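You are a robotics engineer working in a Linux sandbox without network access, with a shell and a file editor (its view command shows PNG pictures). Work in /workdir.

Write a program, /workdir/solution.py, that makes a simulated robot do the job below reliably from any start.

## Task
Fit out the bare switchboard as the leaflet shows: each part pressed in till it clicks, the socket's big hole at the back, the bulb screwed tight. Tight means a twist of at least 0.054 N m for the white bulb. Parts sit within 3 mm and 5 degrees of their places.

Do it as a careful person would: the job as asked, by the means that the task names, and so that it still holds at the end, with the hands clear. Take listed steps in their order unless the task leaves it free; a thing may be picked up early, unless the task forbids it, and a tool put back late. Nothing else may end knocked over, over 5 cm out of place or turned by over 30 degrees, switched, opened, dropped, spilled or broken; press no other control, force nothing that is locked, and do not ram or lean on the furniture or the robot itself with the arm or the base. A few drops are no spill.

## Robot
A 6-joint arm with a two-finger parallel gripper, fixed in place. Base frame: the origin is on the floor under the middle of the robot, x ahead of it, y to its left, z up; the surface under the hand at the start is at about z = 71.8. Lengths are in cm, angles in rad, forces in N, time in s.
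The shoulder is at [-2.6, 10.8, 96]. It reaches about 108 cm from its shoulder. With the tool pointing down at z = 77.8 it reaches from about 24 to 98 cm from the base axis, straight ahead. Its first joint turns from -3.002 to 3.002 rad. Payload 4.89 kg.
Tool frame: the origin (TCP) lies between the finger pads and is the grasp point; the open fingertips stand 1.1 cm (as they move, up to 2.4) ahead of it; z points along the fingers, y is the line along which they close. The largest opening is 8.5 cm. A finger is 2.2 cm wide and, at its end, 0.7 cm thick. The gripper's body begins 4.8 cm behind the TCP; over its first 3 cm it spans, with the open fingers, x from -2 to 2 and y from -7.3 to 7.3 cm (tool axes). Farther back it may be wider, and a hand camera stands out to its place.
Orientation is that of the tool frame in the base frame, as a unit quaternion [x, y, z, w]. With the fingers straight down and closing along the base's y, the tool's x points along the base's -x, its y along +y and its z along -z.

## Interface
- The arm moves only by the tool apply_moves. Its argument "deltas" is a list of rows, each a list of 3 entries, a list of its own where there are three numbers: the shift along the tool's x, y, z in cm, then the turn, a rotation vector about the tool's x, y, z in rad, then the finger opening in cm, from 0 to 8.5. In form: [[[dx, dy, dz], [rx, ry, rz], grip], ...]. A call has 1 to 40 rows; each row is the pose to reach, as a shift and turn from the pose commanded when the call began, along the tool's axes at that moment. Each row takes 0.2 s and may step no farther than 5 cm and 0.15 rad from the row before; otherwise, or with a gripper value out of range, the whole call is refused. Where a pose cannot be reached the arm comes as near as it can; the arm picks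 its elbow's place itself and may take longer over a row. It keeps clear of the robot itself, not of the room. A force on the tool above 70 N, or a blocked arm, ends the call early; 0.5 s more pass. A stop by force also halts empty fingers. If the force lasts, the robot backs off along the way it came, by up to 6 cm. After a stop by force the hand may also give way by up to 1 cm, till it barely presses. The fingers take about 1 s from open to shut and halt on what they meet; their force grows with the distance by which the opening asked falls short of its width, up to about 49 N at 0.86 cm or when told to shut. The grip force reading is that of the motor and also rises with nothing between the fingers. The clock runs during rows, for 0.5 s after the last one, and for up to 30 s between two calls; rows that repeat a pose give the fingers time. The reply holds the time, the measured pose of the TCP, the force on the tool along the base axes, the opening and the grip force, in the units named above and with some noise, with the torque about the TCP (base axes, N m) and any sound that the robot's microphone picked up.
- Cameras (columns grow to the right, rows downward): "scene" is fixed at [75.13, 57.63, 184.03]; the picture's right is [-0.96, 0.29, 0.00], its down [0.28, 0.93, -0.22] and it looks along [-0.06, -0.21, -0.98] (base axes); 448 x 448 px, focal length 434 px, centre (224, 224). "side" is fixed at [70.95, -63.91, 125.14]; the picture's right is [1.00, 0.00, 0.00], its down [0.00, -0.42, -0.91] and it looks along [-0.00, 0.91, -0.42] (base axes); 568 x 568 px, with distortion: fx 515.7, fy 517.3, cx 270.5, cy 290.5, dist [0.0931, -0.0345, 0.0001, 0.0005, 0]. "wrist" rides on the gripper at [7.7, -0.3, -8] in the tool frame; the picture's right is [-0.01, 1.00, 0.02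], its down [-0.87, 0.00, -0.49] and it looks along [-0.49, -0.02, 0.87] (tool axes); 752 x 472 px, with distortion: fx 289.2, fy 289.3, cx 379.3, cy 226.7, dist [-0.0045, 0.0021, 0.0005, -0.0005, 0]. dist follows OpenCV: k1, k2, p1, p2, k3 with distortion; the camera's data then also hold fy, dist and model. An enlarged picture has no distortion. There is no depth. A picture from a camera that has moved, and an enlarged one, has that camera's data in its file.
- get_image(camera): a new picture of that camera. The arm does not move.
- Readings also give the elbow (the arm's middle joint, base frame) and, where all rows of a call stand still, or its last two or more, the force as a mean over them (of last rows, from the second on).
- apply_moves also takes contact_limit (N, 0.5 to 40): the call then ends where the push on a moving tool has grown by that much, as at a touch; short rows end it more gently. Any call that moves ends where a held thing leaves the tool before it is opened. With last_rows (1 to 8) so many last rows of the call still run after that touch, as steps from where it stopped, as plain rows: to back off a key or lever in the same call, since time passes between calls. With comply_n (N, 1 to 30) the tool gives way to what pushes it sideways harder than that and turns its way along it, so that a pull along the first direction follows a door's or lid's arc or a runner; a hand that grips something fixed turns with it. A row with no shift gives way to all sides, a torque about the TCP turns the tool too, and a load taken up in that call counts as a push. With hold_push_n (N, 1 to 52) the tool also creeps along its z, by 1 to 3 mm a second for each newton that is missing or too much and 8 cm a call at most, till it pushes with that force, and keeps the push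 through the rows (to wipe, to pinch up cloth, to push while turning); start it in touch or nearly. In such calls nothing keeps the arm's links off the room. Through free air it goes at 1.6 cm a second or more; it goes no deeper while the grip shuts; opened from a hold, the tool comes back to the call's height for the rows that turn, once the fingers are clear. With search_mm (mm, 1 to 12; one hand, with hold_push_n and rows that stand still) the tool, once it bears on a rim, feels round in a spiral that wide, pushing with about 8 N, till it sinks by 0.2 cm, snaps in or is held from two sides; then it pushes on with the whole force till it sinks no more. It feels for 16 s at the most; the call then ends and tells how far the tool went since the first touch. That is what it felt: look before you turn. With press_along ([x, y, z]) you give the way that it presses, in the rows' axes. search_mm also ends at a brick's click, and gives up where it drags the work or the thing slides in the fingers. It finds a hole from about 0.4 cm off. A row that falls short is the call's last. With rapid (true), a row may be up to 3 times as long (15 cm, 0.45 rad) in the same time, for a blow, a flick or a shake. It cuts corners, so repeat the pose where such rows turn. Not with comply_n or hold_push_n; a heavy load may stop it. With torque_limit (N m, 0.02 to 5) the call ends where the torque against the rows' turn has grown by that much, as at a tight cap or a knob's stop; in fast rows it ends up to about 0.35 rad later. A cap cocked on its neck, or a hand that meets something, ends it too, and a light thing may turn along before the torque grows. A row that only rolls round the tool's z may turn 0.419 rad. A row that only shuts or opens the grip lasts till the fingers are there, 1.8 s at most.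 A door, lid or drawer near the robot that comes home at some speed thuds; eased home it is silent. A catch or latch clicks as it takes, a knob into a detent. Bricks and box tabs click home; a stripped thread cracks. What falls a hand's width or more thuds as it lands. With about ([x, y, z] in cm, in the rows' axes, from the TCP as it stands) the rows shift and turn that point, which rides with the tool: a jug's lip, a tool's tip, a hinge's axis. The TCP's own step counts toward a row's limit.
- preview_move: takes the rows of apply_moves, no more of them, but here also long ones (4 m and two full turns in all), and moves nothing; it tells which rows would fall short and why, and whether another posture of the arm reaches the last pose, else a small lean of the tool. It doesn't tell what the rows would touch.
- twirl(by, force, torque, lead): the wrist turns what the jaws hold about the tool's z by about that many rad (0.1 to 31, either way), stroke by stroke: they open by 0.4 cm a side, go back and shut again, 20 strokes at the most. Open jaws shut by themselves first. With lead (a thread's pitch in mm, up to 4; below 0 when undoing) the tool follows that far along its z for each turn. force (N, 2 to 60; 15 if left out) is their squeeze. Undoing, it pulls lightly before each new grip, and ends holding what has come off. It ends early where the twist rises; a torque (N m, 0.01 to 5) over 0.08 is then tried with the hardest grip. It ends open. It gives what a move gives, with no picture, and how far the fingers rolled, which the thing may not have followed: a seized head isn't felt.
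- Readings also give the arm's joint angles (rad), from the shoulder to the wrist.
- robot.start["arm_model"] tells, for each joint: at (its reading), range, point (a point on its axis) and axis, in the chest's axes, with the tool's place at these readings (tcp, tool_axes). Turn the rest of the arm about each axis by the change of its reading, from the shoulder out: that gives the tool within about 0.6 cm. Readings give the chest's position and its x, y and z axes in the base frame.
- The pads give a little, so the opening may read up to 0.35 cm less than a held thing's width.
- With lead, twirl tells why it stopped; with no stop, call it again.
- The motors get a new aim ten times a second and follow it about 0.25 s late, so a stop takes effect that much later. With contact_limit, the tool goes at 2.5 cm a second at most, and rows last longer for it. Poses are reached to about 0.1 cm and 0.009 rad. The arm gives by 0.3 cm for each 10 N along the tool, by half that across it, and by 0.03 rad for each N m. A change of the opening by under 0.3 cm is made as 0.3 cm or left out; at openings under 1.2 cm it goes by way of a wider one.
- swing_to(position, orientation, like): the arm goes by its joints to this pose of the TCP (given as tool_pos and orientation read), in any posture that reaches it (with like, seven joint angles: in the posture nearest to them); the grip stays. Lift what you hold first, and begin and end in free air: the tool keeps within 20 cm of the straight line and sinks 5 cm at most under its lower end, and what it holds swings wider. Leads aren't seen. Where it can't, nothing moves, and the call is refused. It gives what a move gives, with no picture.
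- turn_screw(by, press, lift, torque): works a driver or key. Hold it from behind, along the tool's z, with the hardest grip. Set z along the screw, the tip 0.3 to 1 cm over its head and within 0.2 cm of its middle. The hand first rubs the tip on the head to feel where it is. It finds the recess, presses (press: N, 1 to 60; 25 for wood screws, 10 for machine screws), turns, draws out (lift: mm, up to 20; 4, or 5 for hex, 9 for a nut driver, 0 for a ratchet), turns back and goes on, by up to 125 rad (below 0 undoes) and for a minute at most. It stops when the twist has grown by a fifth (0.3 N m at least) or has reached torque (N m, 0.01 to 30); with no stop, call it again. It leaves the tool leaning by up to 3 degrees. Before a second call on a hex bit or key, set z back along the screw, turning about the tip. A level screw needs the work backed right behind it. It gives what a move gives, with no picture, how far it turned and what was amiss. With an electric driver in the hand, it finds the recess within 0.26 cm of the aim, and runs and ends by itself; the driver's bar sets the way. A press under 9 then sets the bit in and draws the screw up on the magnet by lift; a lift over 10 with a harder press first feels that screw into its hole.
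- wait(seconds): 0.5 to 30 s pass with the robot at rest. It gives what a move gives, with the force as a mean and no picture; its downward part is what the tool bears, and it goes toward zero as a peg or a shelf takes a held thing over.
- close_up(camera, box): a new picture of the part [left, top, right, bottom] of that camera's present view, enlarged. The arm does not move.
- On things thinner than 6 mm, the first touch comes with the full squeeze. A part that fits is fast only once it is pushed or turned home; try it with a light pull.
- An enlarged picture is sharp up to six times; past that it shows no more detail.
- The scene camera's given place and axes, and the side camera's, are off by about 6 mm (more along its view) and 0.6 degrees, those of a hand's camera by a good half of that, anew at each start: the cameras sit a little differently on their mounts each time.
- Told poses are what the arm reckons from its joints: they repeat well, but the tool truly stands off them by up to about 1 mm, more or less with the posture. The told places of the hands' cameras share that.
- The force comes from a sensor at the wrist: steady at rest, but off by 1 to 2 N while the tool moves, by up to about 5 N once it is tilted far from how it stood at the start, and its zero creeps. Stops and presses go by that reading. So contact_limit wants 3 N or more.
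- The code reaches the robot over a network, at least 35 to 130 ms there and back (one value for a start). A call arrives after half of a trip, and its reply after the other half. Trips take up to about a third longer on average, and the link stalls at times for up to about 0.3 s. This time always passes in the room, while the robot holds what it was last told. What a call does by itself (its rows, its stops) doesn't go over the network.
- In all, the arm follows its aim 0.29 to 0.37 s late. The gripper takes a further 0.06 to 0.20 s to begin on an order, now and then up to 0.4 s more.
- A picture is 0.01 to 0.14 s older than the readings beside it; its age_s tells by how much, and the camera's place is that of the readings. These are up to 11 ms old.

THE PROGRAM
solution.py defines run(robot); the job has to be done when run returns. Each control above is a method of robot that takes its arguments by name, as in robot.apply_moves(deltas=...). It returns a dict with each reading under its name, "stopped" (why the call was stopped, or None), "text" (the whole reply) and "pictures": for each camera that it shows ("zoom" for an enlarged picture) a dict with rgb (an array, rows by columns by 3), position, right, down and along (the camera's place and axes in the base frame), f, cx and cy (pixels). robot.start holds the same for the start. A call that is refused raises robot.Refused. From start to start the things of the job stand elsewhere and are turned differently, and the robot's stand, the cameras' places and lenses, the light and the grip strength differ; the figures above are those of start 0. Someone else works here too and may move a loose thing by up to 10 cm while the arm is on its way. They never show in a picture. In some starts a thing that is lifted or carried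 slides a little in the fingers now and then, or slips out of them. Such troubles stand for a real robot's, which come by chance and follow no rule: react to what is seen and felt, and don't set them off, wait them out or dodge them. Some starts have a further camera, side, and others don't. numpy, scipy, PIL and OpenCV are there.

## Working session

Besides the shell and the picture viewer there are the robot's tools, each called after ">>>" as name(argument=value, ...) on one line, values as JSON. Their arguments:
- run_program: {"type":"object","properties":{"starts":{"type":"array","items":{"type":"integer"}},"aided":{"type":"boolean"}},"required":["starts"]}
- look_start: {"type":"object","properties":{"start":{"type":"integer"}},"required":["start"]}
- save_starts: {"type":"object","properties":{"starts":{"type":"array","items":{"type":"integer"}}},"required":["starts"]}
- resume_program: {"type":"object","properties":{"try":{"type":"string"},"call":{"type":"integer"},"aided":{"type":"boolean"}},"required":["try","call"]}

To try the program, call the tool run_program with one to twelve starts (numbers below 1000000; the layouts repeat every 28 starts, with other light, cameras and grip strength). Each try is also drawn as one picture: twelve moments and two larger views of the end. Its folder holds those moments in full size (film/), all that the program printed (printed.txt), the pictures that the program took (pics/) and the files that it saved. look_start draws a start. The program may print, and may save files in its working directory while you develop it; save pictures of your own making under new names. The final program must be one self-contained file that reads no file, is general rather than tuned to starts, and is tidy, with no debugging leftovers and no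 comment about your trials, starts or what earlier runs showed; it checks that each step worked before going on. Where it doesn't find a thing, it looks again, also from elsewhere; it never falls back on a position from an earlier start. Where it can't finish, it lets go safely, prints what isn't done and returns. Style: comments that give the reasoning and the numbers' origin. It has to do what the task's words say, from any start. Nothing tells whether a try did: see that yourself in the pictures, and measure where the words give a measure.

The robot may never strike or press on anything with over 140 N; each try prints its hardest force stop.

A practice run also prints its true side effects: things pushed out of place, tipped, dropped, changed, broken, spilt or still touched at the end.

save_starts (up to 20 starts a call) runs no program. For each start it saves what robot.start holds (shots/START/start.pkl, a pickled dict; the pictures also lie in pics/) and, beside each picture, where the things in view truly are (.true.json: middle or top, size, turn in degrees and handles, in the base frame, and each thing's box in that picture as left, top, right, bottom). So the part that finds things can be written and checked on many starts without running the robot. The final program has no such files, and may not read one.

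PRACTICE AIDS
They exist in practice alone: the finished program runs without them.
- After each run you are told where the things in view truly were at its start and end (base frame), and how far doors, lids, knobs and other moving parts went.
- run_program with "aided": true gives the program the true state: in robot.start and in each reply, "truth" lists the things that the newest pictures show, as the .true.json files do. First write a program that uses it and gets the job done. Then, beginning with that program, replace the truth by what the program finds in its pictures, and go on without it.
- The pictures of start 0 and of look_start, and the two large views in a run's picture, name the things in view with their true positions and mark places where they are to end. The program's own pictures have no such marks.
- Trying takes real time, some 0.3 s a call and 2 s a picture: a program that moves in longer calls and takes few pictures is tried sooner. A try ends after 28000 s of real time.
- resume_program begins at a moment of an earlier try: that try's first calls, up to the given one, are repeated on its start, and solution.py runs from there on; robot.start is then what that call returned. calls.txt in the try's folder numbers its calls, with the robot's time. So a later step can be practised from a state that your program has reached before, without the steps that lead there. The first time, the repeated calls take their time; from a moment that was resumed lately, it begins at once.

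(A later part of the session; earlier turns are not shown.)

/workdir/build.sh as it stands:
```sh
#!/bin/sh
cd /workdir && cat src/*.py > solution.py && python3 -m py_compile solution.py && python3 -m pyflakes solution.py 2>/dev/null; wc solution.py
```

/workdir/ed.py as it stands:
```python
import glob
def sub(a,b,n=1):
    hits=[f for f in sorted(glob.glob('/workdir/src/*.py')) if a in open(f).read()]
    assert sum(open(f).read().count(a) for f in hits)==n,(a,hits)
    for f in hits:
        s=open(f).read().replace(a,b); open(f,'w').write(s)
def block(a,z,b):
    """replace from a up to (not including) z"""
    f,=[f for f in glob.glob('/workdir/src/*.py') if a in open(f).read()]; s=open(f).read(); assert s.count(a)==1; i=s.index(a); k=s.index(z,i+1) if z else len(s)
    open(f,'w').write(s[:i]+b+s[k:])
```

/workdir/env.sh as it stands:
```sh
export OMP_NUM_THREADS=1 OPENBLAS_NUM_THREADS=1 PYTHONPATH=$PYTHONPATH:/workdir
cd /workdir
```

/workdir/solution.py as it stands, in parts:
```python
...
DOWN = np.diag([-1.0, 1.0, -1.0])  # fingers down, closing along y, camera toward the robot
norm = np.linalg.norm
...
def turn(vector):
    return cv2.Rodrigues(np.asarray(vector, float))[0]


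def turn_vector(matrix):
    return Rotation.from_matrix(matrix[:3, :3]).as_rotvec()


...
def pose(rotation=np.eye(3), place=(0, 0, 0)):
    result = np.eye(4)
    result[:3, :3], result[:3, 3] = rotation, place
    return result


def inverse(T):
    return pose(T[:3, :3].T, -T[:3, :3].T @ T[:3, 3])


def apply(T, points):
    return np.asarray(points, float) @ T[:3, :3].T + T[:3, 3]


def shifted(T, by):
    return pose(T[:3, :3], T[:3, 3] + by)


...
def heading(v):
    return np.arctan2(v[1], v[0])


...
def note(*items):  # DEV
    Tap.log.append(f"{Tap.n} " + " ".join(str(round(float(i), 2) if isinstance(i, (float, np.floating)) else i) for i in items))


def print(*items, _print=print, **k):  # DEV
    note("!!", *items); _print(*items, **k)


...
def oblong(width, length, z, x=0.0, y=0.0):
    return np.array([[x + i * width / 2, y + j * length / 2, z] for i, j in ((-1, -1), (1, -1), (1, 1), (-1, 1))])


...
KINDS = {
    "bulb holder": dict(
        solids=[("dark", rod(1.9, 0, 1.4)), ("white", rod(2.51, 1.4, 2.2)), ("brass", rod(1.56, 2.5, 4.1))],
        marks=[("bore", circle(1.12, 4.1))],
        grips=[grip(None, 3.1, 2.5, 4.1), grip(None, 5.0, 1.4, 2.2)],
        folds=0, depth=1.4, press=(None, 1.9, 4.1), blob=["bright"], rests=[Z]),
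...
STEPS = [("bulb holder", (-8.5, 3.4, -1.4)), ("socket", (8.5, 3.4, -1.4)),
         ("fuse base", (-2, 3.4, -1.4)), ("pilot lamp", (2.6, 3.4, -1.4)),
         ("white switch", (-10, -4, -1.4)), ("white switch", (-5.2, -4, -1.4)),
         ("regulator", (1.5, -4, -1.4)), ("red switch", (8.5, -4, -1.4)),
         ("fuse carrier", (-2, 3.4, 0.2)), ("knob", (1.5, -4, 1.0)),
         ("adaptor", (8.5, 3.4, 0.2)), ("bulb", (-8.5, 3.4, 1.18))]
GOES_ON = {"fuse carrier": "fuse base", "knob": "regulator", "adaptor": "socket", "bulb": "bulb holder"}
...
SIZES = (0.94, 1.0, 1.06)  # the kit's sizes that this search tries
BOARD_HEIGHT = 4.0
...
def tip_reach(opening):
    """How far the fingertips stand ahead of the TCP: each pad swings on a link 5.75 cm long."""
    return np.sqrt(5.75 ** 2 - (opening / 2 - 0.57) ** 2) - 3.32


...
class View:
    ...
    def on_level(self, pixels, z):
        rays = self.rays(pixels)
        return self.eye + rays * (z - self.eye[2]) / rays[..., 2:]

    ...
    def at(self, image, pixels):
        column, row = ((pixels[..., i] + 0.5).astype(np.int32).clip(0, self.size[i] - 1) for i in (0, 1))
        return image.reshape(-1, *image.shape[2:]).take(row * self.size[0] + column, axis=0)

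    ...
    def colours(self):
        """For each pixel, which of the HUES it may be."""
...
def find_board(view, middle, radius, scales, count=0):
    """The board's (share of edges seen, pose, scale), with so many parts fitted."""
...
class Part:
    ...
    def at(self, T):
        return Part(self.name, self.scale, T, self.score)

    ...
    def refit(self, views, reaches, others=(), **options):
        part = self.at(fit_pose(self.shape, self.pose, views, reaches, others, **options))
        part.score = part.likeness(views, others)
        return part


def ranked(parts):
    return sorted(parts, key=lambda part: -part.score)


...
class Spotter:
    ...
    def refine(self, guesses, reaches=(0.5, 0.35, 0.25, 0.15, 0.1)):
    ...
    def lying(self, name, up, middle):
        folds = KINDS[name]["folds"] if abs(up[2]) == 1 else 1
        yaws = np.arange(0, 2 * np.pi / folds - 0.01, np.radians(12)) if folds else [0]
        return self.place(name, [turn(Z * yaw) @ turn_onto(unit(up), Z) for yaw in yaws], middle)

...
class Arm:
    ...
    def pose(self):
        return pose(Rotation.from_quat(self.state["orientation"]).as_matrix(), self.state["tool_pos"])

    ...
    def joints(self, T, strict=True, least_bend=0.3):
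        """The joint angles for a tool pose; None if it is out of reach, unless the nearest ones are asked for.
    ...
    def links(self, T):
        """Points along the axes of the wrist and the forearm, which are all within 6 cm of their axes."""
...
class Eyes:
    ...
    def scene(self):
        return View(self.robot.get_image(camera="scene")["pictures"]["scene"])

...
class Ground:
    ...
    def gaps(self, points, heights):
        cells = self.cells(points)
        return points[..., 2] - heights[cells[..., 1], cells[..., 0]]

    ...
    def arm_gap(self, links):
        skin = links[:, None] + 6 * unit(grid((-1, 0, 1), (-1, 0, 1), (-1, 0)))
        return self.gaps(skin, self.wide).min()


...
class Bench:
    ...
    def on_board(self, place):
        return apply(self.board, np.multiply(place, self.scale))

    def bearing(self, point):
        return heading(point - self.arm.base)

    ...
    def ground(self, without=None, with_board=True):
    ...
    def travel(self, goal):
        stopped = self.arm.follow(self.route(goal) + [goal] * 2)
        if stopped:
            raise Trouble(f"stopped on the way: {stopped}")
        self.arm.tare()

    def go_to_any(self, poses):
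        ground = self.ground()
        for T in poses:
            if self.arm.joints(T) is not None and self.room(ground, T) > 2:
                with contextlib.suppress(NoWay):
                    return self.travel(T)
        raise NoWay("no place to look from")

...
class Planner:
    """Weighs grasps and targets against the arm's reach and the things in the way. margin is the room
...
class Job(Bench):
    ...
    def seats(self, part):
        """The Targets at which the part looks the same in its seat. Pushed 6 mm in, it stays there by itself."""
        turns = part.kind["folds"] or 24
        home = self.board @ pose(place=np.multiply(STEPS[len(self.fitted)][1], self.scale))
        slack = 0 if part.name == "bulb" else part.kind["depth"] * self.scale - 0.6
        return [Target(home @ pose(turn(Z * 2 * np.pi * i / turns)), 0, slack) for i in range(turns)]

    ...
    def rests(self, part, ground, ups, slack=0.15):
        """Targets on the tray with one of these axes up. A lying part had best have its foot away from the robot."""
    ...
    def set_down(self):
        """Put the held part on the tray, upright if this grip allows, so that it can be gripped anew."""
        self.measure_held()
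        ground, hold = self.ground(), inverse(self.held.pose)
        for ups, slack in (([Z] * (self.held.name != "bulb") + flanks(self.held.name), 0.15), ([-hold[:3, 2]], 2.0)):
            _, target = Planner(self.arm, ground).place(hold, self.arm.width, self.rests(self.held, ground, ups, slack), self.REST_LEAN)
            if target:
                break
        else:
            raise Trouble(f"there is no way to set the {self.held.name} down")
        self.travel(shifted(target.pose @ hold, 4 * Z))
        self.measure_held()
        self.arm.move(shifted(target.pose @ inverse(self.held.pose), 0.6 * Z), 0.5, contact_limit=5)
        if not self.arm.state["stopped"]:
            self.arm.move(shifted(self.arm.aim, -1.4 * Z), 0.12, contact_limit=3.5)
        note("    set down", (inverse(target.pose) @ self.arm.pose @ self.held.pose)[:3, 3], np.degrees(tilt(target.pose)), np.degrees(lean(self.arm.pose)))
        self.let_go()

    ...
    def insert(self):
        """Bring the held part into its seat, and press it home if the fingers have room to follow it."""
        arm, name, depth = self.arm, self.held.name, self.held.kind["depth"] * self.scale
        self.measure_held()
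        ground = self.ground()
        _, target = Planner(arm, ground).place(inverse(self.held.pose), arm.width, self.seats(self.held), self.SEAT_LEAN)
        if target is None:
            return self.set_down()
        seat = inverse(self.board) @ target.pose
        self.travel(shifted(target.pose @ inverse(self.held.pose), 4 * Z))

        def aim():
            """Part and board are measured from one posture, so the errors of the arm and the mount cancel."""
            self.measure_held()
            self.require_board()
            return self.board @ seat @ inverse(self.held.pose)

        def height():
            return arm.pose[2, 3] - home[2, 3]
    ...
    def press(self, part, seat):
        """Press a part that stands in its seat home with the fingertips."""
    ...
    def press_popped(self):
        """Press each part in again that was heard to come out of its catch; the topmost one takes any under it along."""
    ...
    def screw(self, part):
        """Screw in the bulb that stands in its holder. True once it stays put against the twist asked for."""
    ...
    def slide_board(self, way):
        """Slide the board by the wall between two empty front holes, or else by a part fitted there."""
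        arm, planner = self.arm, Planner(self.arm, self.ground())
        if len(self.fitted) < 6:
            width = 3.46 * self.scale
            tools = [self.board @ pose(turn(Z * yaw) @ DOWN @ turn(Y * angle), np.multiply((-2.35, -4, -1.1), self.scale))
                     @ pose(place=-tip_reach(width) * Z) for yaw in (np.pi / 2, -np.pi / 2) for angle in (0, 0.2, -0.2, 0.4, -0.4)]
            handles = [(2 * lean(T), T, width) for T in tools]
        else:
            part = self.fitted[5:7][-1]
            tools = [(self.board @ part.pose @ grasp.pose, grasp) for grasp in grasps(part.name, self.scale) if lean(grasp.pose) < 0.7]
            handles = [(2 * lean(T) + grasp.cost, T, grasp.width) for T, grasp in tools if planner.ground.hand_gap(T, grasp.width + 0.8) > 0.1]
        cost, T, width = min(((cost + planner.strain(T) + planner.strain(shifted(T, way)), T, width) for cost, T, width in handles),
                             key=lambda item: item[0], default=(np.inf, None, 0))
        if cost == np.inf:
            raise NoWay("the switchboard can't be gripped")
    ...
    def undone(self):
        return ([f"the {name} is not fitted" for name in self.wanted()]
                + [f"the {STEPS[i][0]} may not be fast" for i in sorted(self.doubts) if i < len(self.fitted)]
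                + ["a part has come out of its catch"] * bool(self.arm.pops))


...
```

```bash
cd /workdir && . ./env.sh && python3 - <<'E'
from ed import *
block('''    def press_popped(self):''','''    def screw(''','''    def press_popped(self):
        """Press each fitted part in again that was heard to come out of its catch. The topmost one takes any
        under it along, and the one that is being fitted gets pressed anyway."""
        count, covered = len(self.fitted), [GOES_ON.get(part.name) for part in self.fitted] + ["bulb"]
        steps = [i for i, (name, _) in enumerate(STEPS[:count + 1]) if name not in covered]
        for _ in range(3):
            if self.arm.pops:
                place, clicks = self.arm.pops[0], self.arm.clicks
                step = min(reversed(steps), key=lambda i: round(norm((self.on_board(STEPS[i][1]) - place)[:2]), 1))
                if step < count:
                    part = self.fitted[step].at(self.board @ self.fitted[step].pose)
                    self.press(part, part.pose)
                    self.doubts = self.doubts - {step} if self.arm.clicks > clicks else self.doubts | {step}
                self.arm.pops = [other for other in self.arm.pops if other is not place]

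''')
E
cat > final.sh <<'E'
#!/bin/sh
# builds solution.py without the DEV lines
cd /workdir && cat $(ls src/*.py | grep -v -e 01_note -e 99_dev) | grep -v -e '# DEV$' -e '^ *note(' > solution.py && python3 -m py_compile solution.py && python3 -m pyflakes solution.py 2>/dev/null; wc solution.py
E
chmod +x final.sh; ./final.sh; awk 'length>120{print NR": "$0}' solution.py
```

```text
  2121  14318 114616 solution.py
147:             patches += [(point, normal, index, HUES.index(colour)) for point, normal in self._scatter(hull, 2 * spacing)]
212:     return np.vstack([rod(r, z0, z1, x, y, 16) for x, y in corners for r, z0, z1 in ((0.71, 1.53, 3.46), (0.61, 1.41, 3.58))])
316: LEAFLET_BULK = np.vstack([LEAFLET_CARD * [1.02, 1, 1.01] - 0.4 * Y, oblong(40, 13, 0, 0, 6.5), oblong(26, 18.4, 0, 0, 9.2)])
337:     boxes = [[(-x, *ends[:1], z0), (x, *ends[1:], z1)] for x, y0, y1, z0, z1 in paired for ends in ((y0, y1), (-y1, -y0))]
428:         return np.dstack([pale & (low > 0.42 * white), pale & (low > 0.64 * white), (high < 0.5 * white) & (high - low < 24),
499:         offset = span * (steps[best] + (steps[1] - steps[0]) * np.clip((a - c) / np.minimum(2 * (a - 2 * b + c), -1e-9), -0.5, 0.5))
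571:     above = cv2.remap(view.tone(blur), pixels[..., 0], pixels[..., 1], cv2.INTER_LINEAR, borderMode=cv2.BORDER_REPLICATE)
583:                                          (rim + 1.2 * np.cross(Z, rim_ways), 2, 1), (rim - 1.2 * np.cross(Z, rim_ways), 2, -0.5)):
597:         solids += [(colour, corners + seat) for colour, corners in kind["solids"] if corners[:, 2].max() > kind["depth"] + 0.05]
603:     """The board's (share of edges seen, pose) near a guess. The share is over 0.75 where it is, under 0.45 elsewhere."""
636:     papers = [cv2.blur(((v.rgb.min(2) > 0.7 * v.rgb.max(2)) & (v.rgb.max(2) > 1.2 * np.median(v.rgb))).astype(np.float32), (7, 7))
639:     for scale, yaw in itertools.product((0.93, 0.97, 1.02, 1.06), heading(middle) - np.pi / 2 + np.radians(np.arange(-60, 70, 5))):
650:     for (_, T, rough), change in itertools.product(sorted(found, key=lambda item: -item[0])[:4], np.linspace(-0.04, 0.04, 5)):
697:         return edges[0] / max(edges[1], 1.2 * shape.radius * len(views)) * min(1, 1.04 * colours[0] / max(colours[1], 1)) ** 1.5
737:         shade = np.maximum(shade, min(np.percentile(shade, 25), -np.log(90)))  # white parts count as no brighter than wood
805:         fits = ranked(self.refine([guess for name in names for up in KINDS[name]["rests"] for guess in self.lying(name, up, middle)]))
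825:         found = [part for guess in expected for part in ranked(self.refine([guess], (0.3, 0.15, 0.1)))[:1] if part.score > SURE]
887:         bend = np.arccos(np.clip((far ** 2 + up ** 2 - self.upper ** 2 - self.fore ** 2) / (2 * self.upper * self.fore), -1, 1))
910:         return np.vstack([np.linspace(a, b, n) for a, b, n in ((third, second, 3), (second, first, 4), (first, elbow, 8))])
918:         return [pose(self.orientation(qa + (qb - qa) * t), A[:3, 3] + (B - A)[:3, 3] * t) for t in np.arange(1, n) / n] + [B]
969:         return self.follow([shifted(self.aim, relieve * self.force * [0.015, 0.015, 0])] * 5, hold_push_n=force, **options)
1075:         return min(self.gaps(apply(T, fingers), self.tight).min() - 0.1, self.gaps(apply(T, rest), self.wide).min() - 0.35)
1134:         solids += [apply(part.pose, corners) for part in self.loose if part is not without for corners in part.shape.solids]
1208:             share, self.board, self.scale = find_board(scene, scene.on_level(scene.centre, self.table + BOARD_HEIGHT), 50, SIZES)
1270:                 self.go_to_any(self.eyes.vantage(middle + back * self.inward(middle), distance, self.bearing(middle) + yaw)
1291:         agreed = [(abs(e.errors(board, e.view.told @ mount, growth)) < 0.1) @ e.length / max(40, e.length.sum()) for e in found]
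1380:         strange += [place for place in self.clutter if not covered(place) and all(part.distance(place) > 1 for part in found)]
1418:                 self.search((last_seen, self.tray[:3, 3], self.board[:3, 3])[sweep], lambda: candidates(self.loose), name)
1442:         for pitch, aside, depth in grid(np.radians(range(-180, 180, 6)), (0, 0.4, -0.4, 0.7, -0.7), (-0.3, 0, 0.2, 0.3, 0.4, 0.6, 0.8, 1.1)):
1451:                 T = pose(square @ turn(Z * flip) @ turn(Y * pitch), middle * scale) @ pose(place=(-aside, 0, depth - tip_reach(width)))
1502:         if q is None or self.arm.joints(shifted(T, 4 * Z), least_bend=0.2) is None or self.ground.arm_gap(self.arm.links(T)) < 0:
1518:         least = np.where(lean(tools) < self.MOST_LEAN, [target.cost for target in targets] + lean_cost * lean(tools), np.inf)
1538:             first[abs(self.closing @ np.array(poses)[:, :3, :3] @ np.array([grasp.pose[:3, 1] for grasp in options]).T) < 0.7] = np.inf
1596:         gaps = ground.gaps(spots[:, None, None] + [circle(radius, 0) for radius in np.arange(0, 6.1, 0.5)], ground.exact)
1598:         worth = free + 0.7 * np.minimum(flat, 4) - 0.1 * np.maximum(0, norm((spots - self.arm.base)[:, :2], axis=1) - 72)
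1604:                 if flat[i] >= 2 and free[i] > 0.8 * part.shape.radius and all(norm(spots[i] - spot) > 4.5 for spot, _ in group):
1612:         for (spot, cost), up, yaw in itertools.product(self.free_spots(part, ground), ups, np.radians(range(0, 360, 15))):
1691:         arc = [shifted(turned(start, np.cross(Z, way) * angle, pivot), -Z * min(0.4, 2 * angle)) for angle in np.linspace(0, 1, 44)]
1715:             T = fit_pose(held.shape, tool @ guess, [view], (0.4, 0.25, 0.15, 0.08, 0.05), slack=slack, axes=tool[:3, :3])
1719:                           - 0.1 * norm(part.middle - held.middle) - 0.3 * norm(turn_vector(part.pose @ inverse(held.pose))))
1726:             slid = ranked([fit(shifted(held.pose, far * down), (0.01, 0.01, 0.02, 0.15, 0.1, 0.15)) for far in np.arange(0.2, 2.6, 0.25)]
1727:                           + [fit(shifted(turned(held.pose, Y * pitch, 1.6 * Z), (x, 0, z)), (0.01, 0.05, 0.02, 0.4, 0.1, 0.4))
1752:             _, target = Planner(self.arm, ground).place(hold, self.arm.width, self.rests(self.held, ground, ups, slack), self.REST_LEAN)
1780:         _, target = Planner(arm, ground).place(inverse(self.held.pose), arm.width, self.seats(self.held), self.SEAT_LEAN)
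1856:         if opening:  # the push folds the pads inward by 2 mm each; pinching a rocker, they would pull the part out again
1905:         seen = ranked([part.at(shifted(self.board @ seat, up * Z)).refit(views, (0.3, 0.15, 0.1), others, slack=(0.01, 0.01, 0.05, 1, 1, 1))
1919:             tools = [self.board @ pose(turn(Z * yaw) @ DOWN @ turn(Y * angle), np.multiply((-2.35, -4, -1.1), self.scale))
1920:                      @ pose(place=-tip_reach(width) * Z) for yaw in (np.pi / 2, -np.pi / 2) for angle in (0, 0.2, -0.2, 0.4, -0.4)]
1924:             tools = [(self.board @ part.pose @ grasp.pose, grasp) for grasp in grasps(part.name, self.scale) if lean(grasp.pose) < 0.7]
1925:             handles = [(2 * lean(T) + grasp.cost, T, grasp.width) for T, grasp in tools if planner.ground.hand_gap(T, grasp.width + 0.8) > 0.1]
1926:         cost, T, width = min(((cost + planner.strain(T) + planner.strain(shifted(T, way)), T, width) for cost, T, width in handles),
1974:             targets = [target for target in self.rests(other, ground, [Z] + flanks(other.name)) if norm(target.pose[:3, 3] - part.middle) > 9]
2034:             if norm(off[:2, 3]) > 0.4 or off[2, 3] > part.kind["depth"] * self.scale - 0.15 or norm(turn_vector(off)) > 0.2:
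2121:     print(f"Not done: {'; '.join(job.undone())}." if job.undone() else "Each part has clicked in, and the bulb is tight.")
```

```bash
cd /workdir && . ./env.sh && cp solution.py /tmp/before.py && cp -r src /tmp/src_before && cat > exp/wrap.py <<'E'
import glob,io,tokenize
L=open('/tmp/before.py').read().split('\n')
B={147:'for point, normal',212:'for x, y in corners',316:'oblong(40, 13',337:'for x, y0',428:'(high < 0.5',571:'borderMode',583:'(rim - 1.2',597:'for colour, corners',
639:'heading(middle)',650:'np.linspace',805:'for name in names',825:'if part.score',910:'for a, b, n',918:'for t in',969:'hold_push_n',1075:'self.gaps(apply(T, rest)',1134:'for part in self.loose',
1270:'self.bearing(middle) + yaw',1291:'for e in found',1380:'if not covered',1418:'lambda',1442:'(-0.3, 0, 0.2',1518:'[target.cost',1596:'ground.exact',1612:'np.radians',1691:'for angle',
1715:'slack=slack',1726:'for far',1727:'(0.01, 0.05',1924:'for grasp',1925:'for T, grasp',1926:'for cost, T',1974:'if norm(target'}
for n,tok in B.items():
    line=L[n-1]; i=line.index(tok); head=line[:i]; st=[]
    for k,ch in enumerate(head):
        if ch in '([{': st.append(k)
        elif ch in ')]}' and st: st.pop()
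    ind=st[-1]+1 if st else len(line)-len(line.lstrip())
    new=head.rstrip()+'\n'+' '*ind+line[i:]
    fs=[f for f in glob.glob('src/*.py') if line+'\n' in open(f).read()]; assert len(fs)==1,line
    s=open(fs[0]).read().replace(line+'\n',new+'\n'); open(fs[0],'w').write(s)
E
python3 exp/wrap.py && ./final.sh && python3 -c "
import ast
print(ast.dump(ast.parse(open('solution.py').read()))==ast.dump(ast.parse(open('/tmp/before.py').read())))"
python3 - <<'E'
from ed import *
sub('''        offset = span * (steps[best] + (steps[1] - steps[0]) * np.clip((a - c) / np.minimum(2 * (a - 2 * b + c), -1e-9), -0.5, 0.5))
''','''        vertex = np.clip((a - c) / np.minimum(2 * (a - 2 * b + c), -1e-9), -0.5, 0.5)  # of a parabola through the peak
        offset = span * (steps[best] + (steps[1] - steps[0]) * vertex)
''')
sub('''    """The board's (share of edges seen, pose) near a guess. The share is over 0.75 where it is, under 0.45 elsewhere."""''',
'''    """The board's (share of edges seen, pose) near a guess. The share is about 0.8 on it, under 0.45 elsewhere."""''')
sub('''    papers = [cv2.blur(((v.rgb.min(2) > 0.7 * v.rgb.max(2)) & (v.rgb.max(2) > 1.2 * np.median(v.rgb))).astype(np.float32), (7, 7))
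              for v in views]
''','''    papers = [(v.rgb.min(2) > 0.7 * v.rgb.max(2)) & (v.rgb.max(2) > 1.2 * np.median(v.rgb)) for v in views]
    papers = [cv2.blur(paper.astype(np.float32), (7, 7)) for paper in papers]
''')
sub('''        return edges[0] / max(edges[1], 1.2 * shape.radius * len(views)) * min(1, 1.04 * colours[0] / max(colours[1], 1)) ** 1.5
''','''        return (edges[0] / max(edges[1], 1.2 * shape.radius * len(views))
                * min(1, 1.04 * colours[0] / max(colours[1], 1)) ** 1.5)
''')
sub("# white parts count as no brighter than wood","# white counts as no brighter than wood")
sub('''        bend = np.arccos(np.clip((far ** 2 + up ** 2 - self.upper ** 2 - self.fore ** 2) / (2 * self.upper * self.fore), -1, 1))
''','''        cosine = (far ** 2 + up ** 2 - self.upper ** 2 - self.fore ** 2) / (2 * self.upper * self.fore)
        bend = np.arccos(np.clip(cosine, -1, 1))
''')
sub('''            share, self.board, self.scale = find_board(scene, scene.on_level(scene.centre, self.table + BOARD_HEIGHT), 50, SIZES)
''','''            middle = scene.on_level(scene.centre, self.table + BOARD_HEIGHT)
            share, self.board, self.scale = find_board(scene, middle, 50, SIZES)
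''')
sub('''                T = pose(square @ turn(Z * flip) @ turn(Y * pitch), middle * scale) @ pose(place=(-aside, 0, depth - tip_reach(width)))
''','''                T = (pose(square @ turn(Z * flip) @ turn(Y * pitch), middle * scale)
                     @ pose(place=(-aside, 0, depth - tip_reach(width))))
''')
sub('''        if q is None or self.arm.joints(shifted(T, 4 * Z), least_bend=0.2) is None or self.ground.arm_gap(self.arm.links(T)) < 0:
''','''        if (q is None or self.arm.joints(shifted(T, 4 * Z), least_bend=0.2) is None
                or self.ground.arm_gap(self.arm.links(T)) < 0):
''')
sub('''            first[abs(self.closing @ np.array(poses)[:, :3, :3] @ np.array([grasp.pose[:3, 1] for grasp in options]).T) < 0.7] = np.inf
''','''            closings = np.array(poses)[:, :3, :3] @ np.array([grasp.pose[:3, 1] for grasp in options]).T
            first[abs(self.closing @ closings) < 0.7] = np.inf
''')
sub('''        worth = free + 0.7 * np.minimum(flat, 4) - 0.1 * np.maximum(0, norm((spots - self.arm.base)[:, :2], axis=1) - 72)
''','''        too_far = np.maximum(0, norm((spots - self.arm.base)[:, :2], axis=1) - 72)  # for the hand to lean every way
        worth = free + 0.7 * np.minimum(flat, 4) - 0.1 * too_far
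''')
sub('''                if flat[i] >= 2 and free[i] > 0.8 * part.shape.radius and all(norm(spots[i] - spot) > 4.5 for spot, _ in group):
''','''                if (flat[i] >= 2 and free[i] > 0.8 * part.shape.radius
                        and all(norm(spots[i] - spot) > 4.5 for spot, _ in group)):
''')
sub('''                          - 0.1 * norm(part.middle - held.middle) - 0.3 * norm(turn_vector(part.pose @ inverse(held.pose))))
''','''                          - 0.1 * norm(part.middle - held.middle)
                          - 0.3 * norm(turn_vector(part.pose @ inverse(held.pose))))
''')
sub('''            _, target = Planner(self.arm, ground).place(hold, self.arm.width, self.rests(self.held, ground, ups, slack), self.REST_LEAN)
''','''            targets = self.rests(self.held, ground, ups, slack)
            _, target = Planner(self.arm, ground).place(hold, self.arm.width, targets, self.REST_LEAN)
''')
sub('''        ground = self.ground()
        _, target = Planner(arm, ground).place(inverse(self.held.pose), arm.width, self.seats(self.held), self.SEAT_LEAN)
''','''        ground, hold = self.ground(), inverse(self.held.pose)
        _, target = Planner(arm, ground).place(hold, arm.width, self.seats(self.held), self.SEAT_LEAN)
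''')
sub('''        self.travel(shifted(target.pose @ inverse(self.held.pose), 4 * Z))
''','''        self.travel(shifted(target.pose @ hold, 4 * Z))
''')
sub("# the push folds the pads inward by 2 mm each; pinching a rocker, they would pull the part out again","# the push folds the pads inward by 2 mm each; pinching a rocker, they would pull the part out")
sub('''        seen = ranked([part.at(shifted(self.board @ seat, up * Z)).refit(views, (0.3, 0.15, 0.1), others, slack=(0.01, 0.01, 0.05, 1, 1, 1))
                       for up in (0, 0.4, 0.8)])[0]
''','''        guesses = [part.at(shifted(self.board @ seat, up * Z)) for up in (0, 0.4, 0.8)]
        seen = ranked([guess.refit(views, (0.3, 0.15, 0.1), others, slack=(0.01, 0.01, 0.05, 1, 1, 1))
                       for guess in guesses])[0]
''')
sub('''            width = 3.46 * self.scale
            tools = [self.board @ pose(turn(Z * yaw) @ DOWN @ turn(Y * angle), np.multiply((-2.35, -4, -1.1), self.scale))
                     @ pose(place=-tip_reach(width) * Z) for yaw in (np.pi / 2, -np.pi / 2) for angle in (0, 0.2, -0.2, 0.4, -0.4)]
''','''            width, wall = 3.46 * self.scale, np.multiply((-2.35, -4, -1.1), self.scale)  # left of the regulator's hole
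            tools = [self.board @ pose(turn(Z * yaw) @ DOWN @ turn(Y * angle), wall) @ pose(place=-tip_reach(width) * Z)
                     for yaw in (np.pi / 2, -np.pi / 2) for angle in (0, 0.2, -0.2, 0.4, -0.4)]
''')
sub('''            if norm(off[:2, 3]) > 0.4 or off[2, 3] > part.kind["depth"] * self.scale - 0.15 or norm(turn_vector(off)) > 0.2:
''','''            if (norm(off[:2, 3]) > 0.4 or off[2, 3] > part.kind["depth"] * self.scale - 0.15
                    or norm(turn_vector(off)) > 0.2):  # it does not stand in its seat yet
''')
sub('''    print(f"Not done: {'; '.join(job.undone())}." if job.undone() else "Each part has clicked in, and the bulb is tight.")''',
'''    undone = "; ".join(job.undone())
    print(f"Not done: {undone}." if undone else "Each part has clicked in, and the bulb is tight.")''')
E
./final.sh; awk 'length>120{print NR": "$0}' solution.py; tail -c 300 solution.py | cat -A | tail -4; python3 -m pyflakes --version; grep -n -i "dev\b\|note(\|trial\|start [0-9]\|earlier" solution.py; python3 - <<'E'
import re
s=open('/workdir/solution.py').read()
print([ (s[:m.start()].count('\n')+1,len(m.group())-1) for m in re.finditer(r'\n{4,}',s)], [s[:m.start()].count('\n')+1 for m in re.finditer(r'[^\n]\n{1,2}# -----',s)])
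E
```

```text
  2154  14318 115518 solution.py
True
  2168  14384 116026 solution.py
818:                                    for name in names for up in KINDS[name]["rests"] for guess in self.lying(name, up, middle)]))
    except (Trouble, robot.Refused) as trouble:$
        print(f"Could not tidy up: {trouble}.")$
    undone = "; ".join(job.undone())$
    print(f"Not done: {undone}." if undone else "Each part has clicked in, and the bulb is tight.")$
[] [14, 320]
python3.13: No module named pyflakes
```

```bash
cd /workdir && . ./env.sh && python3 - <<'E'
from ed import *
sub('''        fits = ranked(self.refine([guess
                                   for name in names for up in KINDS[name]["rests"] for guess in self.lying(name, up, middle)]))
''','''        fits = ranked(self.refine([guess for name in names for up in KINDS[name]["rests"]
                                   for guess in self.lying(name, up, middle)]))
''')
E
./final.sh; cat > lint.py <<'E'
import symtable,builtins,ast,re
src=open('/workdir/solution.py').read(); top=symtable.symtable(src,'s','exec')
G={s.get_name() for s in top.get_symbols() if s.is_assigned() or s.is_imported() or s.is_namespace()}|set(dir(builtins))
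def walk(t):
    for s in t.get_symbols():
        if s.is_global() and s.is_referenced() and s.get_name() not in G: print('undefined',s.get_name(),t.get_name())
    for c in t.get_children(): walk(c)
walk(top)
tree=ast.parse(src)
for f in ast.walk(tree):
    if isinstance(f,ast.FunctionDef):
        st={n.id for n in ast.walk(f) if isinstance(n,ast.Name) and isinstance(n.ctx,ast.Store)}|{a.arg for a in f.args.args}
        ld={n.id for n in ast.walk(f) if isinstance(n,ast.Name) and isinstance(n.ctx,ast.Load)}
        for n in st-ld-{'_','self'}: print('unused local',n,f.name)
loads={n.id for n in ast.walk(tree) if isinstance(n,ast.Name) and isinstance(n.ctx,ast.Load)}|{n.attr for n in ast.walk(tree) if isinstance(n,ast.Attribute) and isinstance(n.ctx,ast.Load)}
defs={n.name for n in ast.walk(tree) if isinstance(n,(ast.FunctionDef,ast.ClassDef))}|{n.attr for n in ast.walk(tree) if isinstance(n,ast.Attribute) and isinstance(n.ctx,ast.Store)}|(G-set(dir(builtins)))
print('unused',sorted(defs-loads))
E
python3 lint.py; ./build.sh
```

```text
  2168  14384 116026 solution.py
unused ['_', 'run']
  2257  14862 120707 solution.py
```

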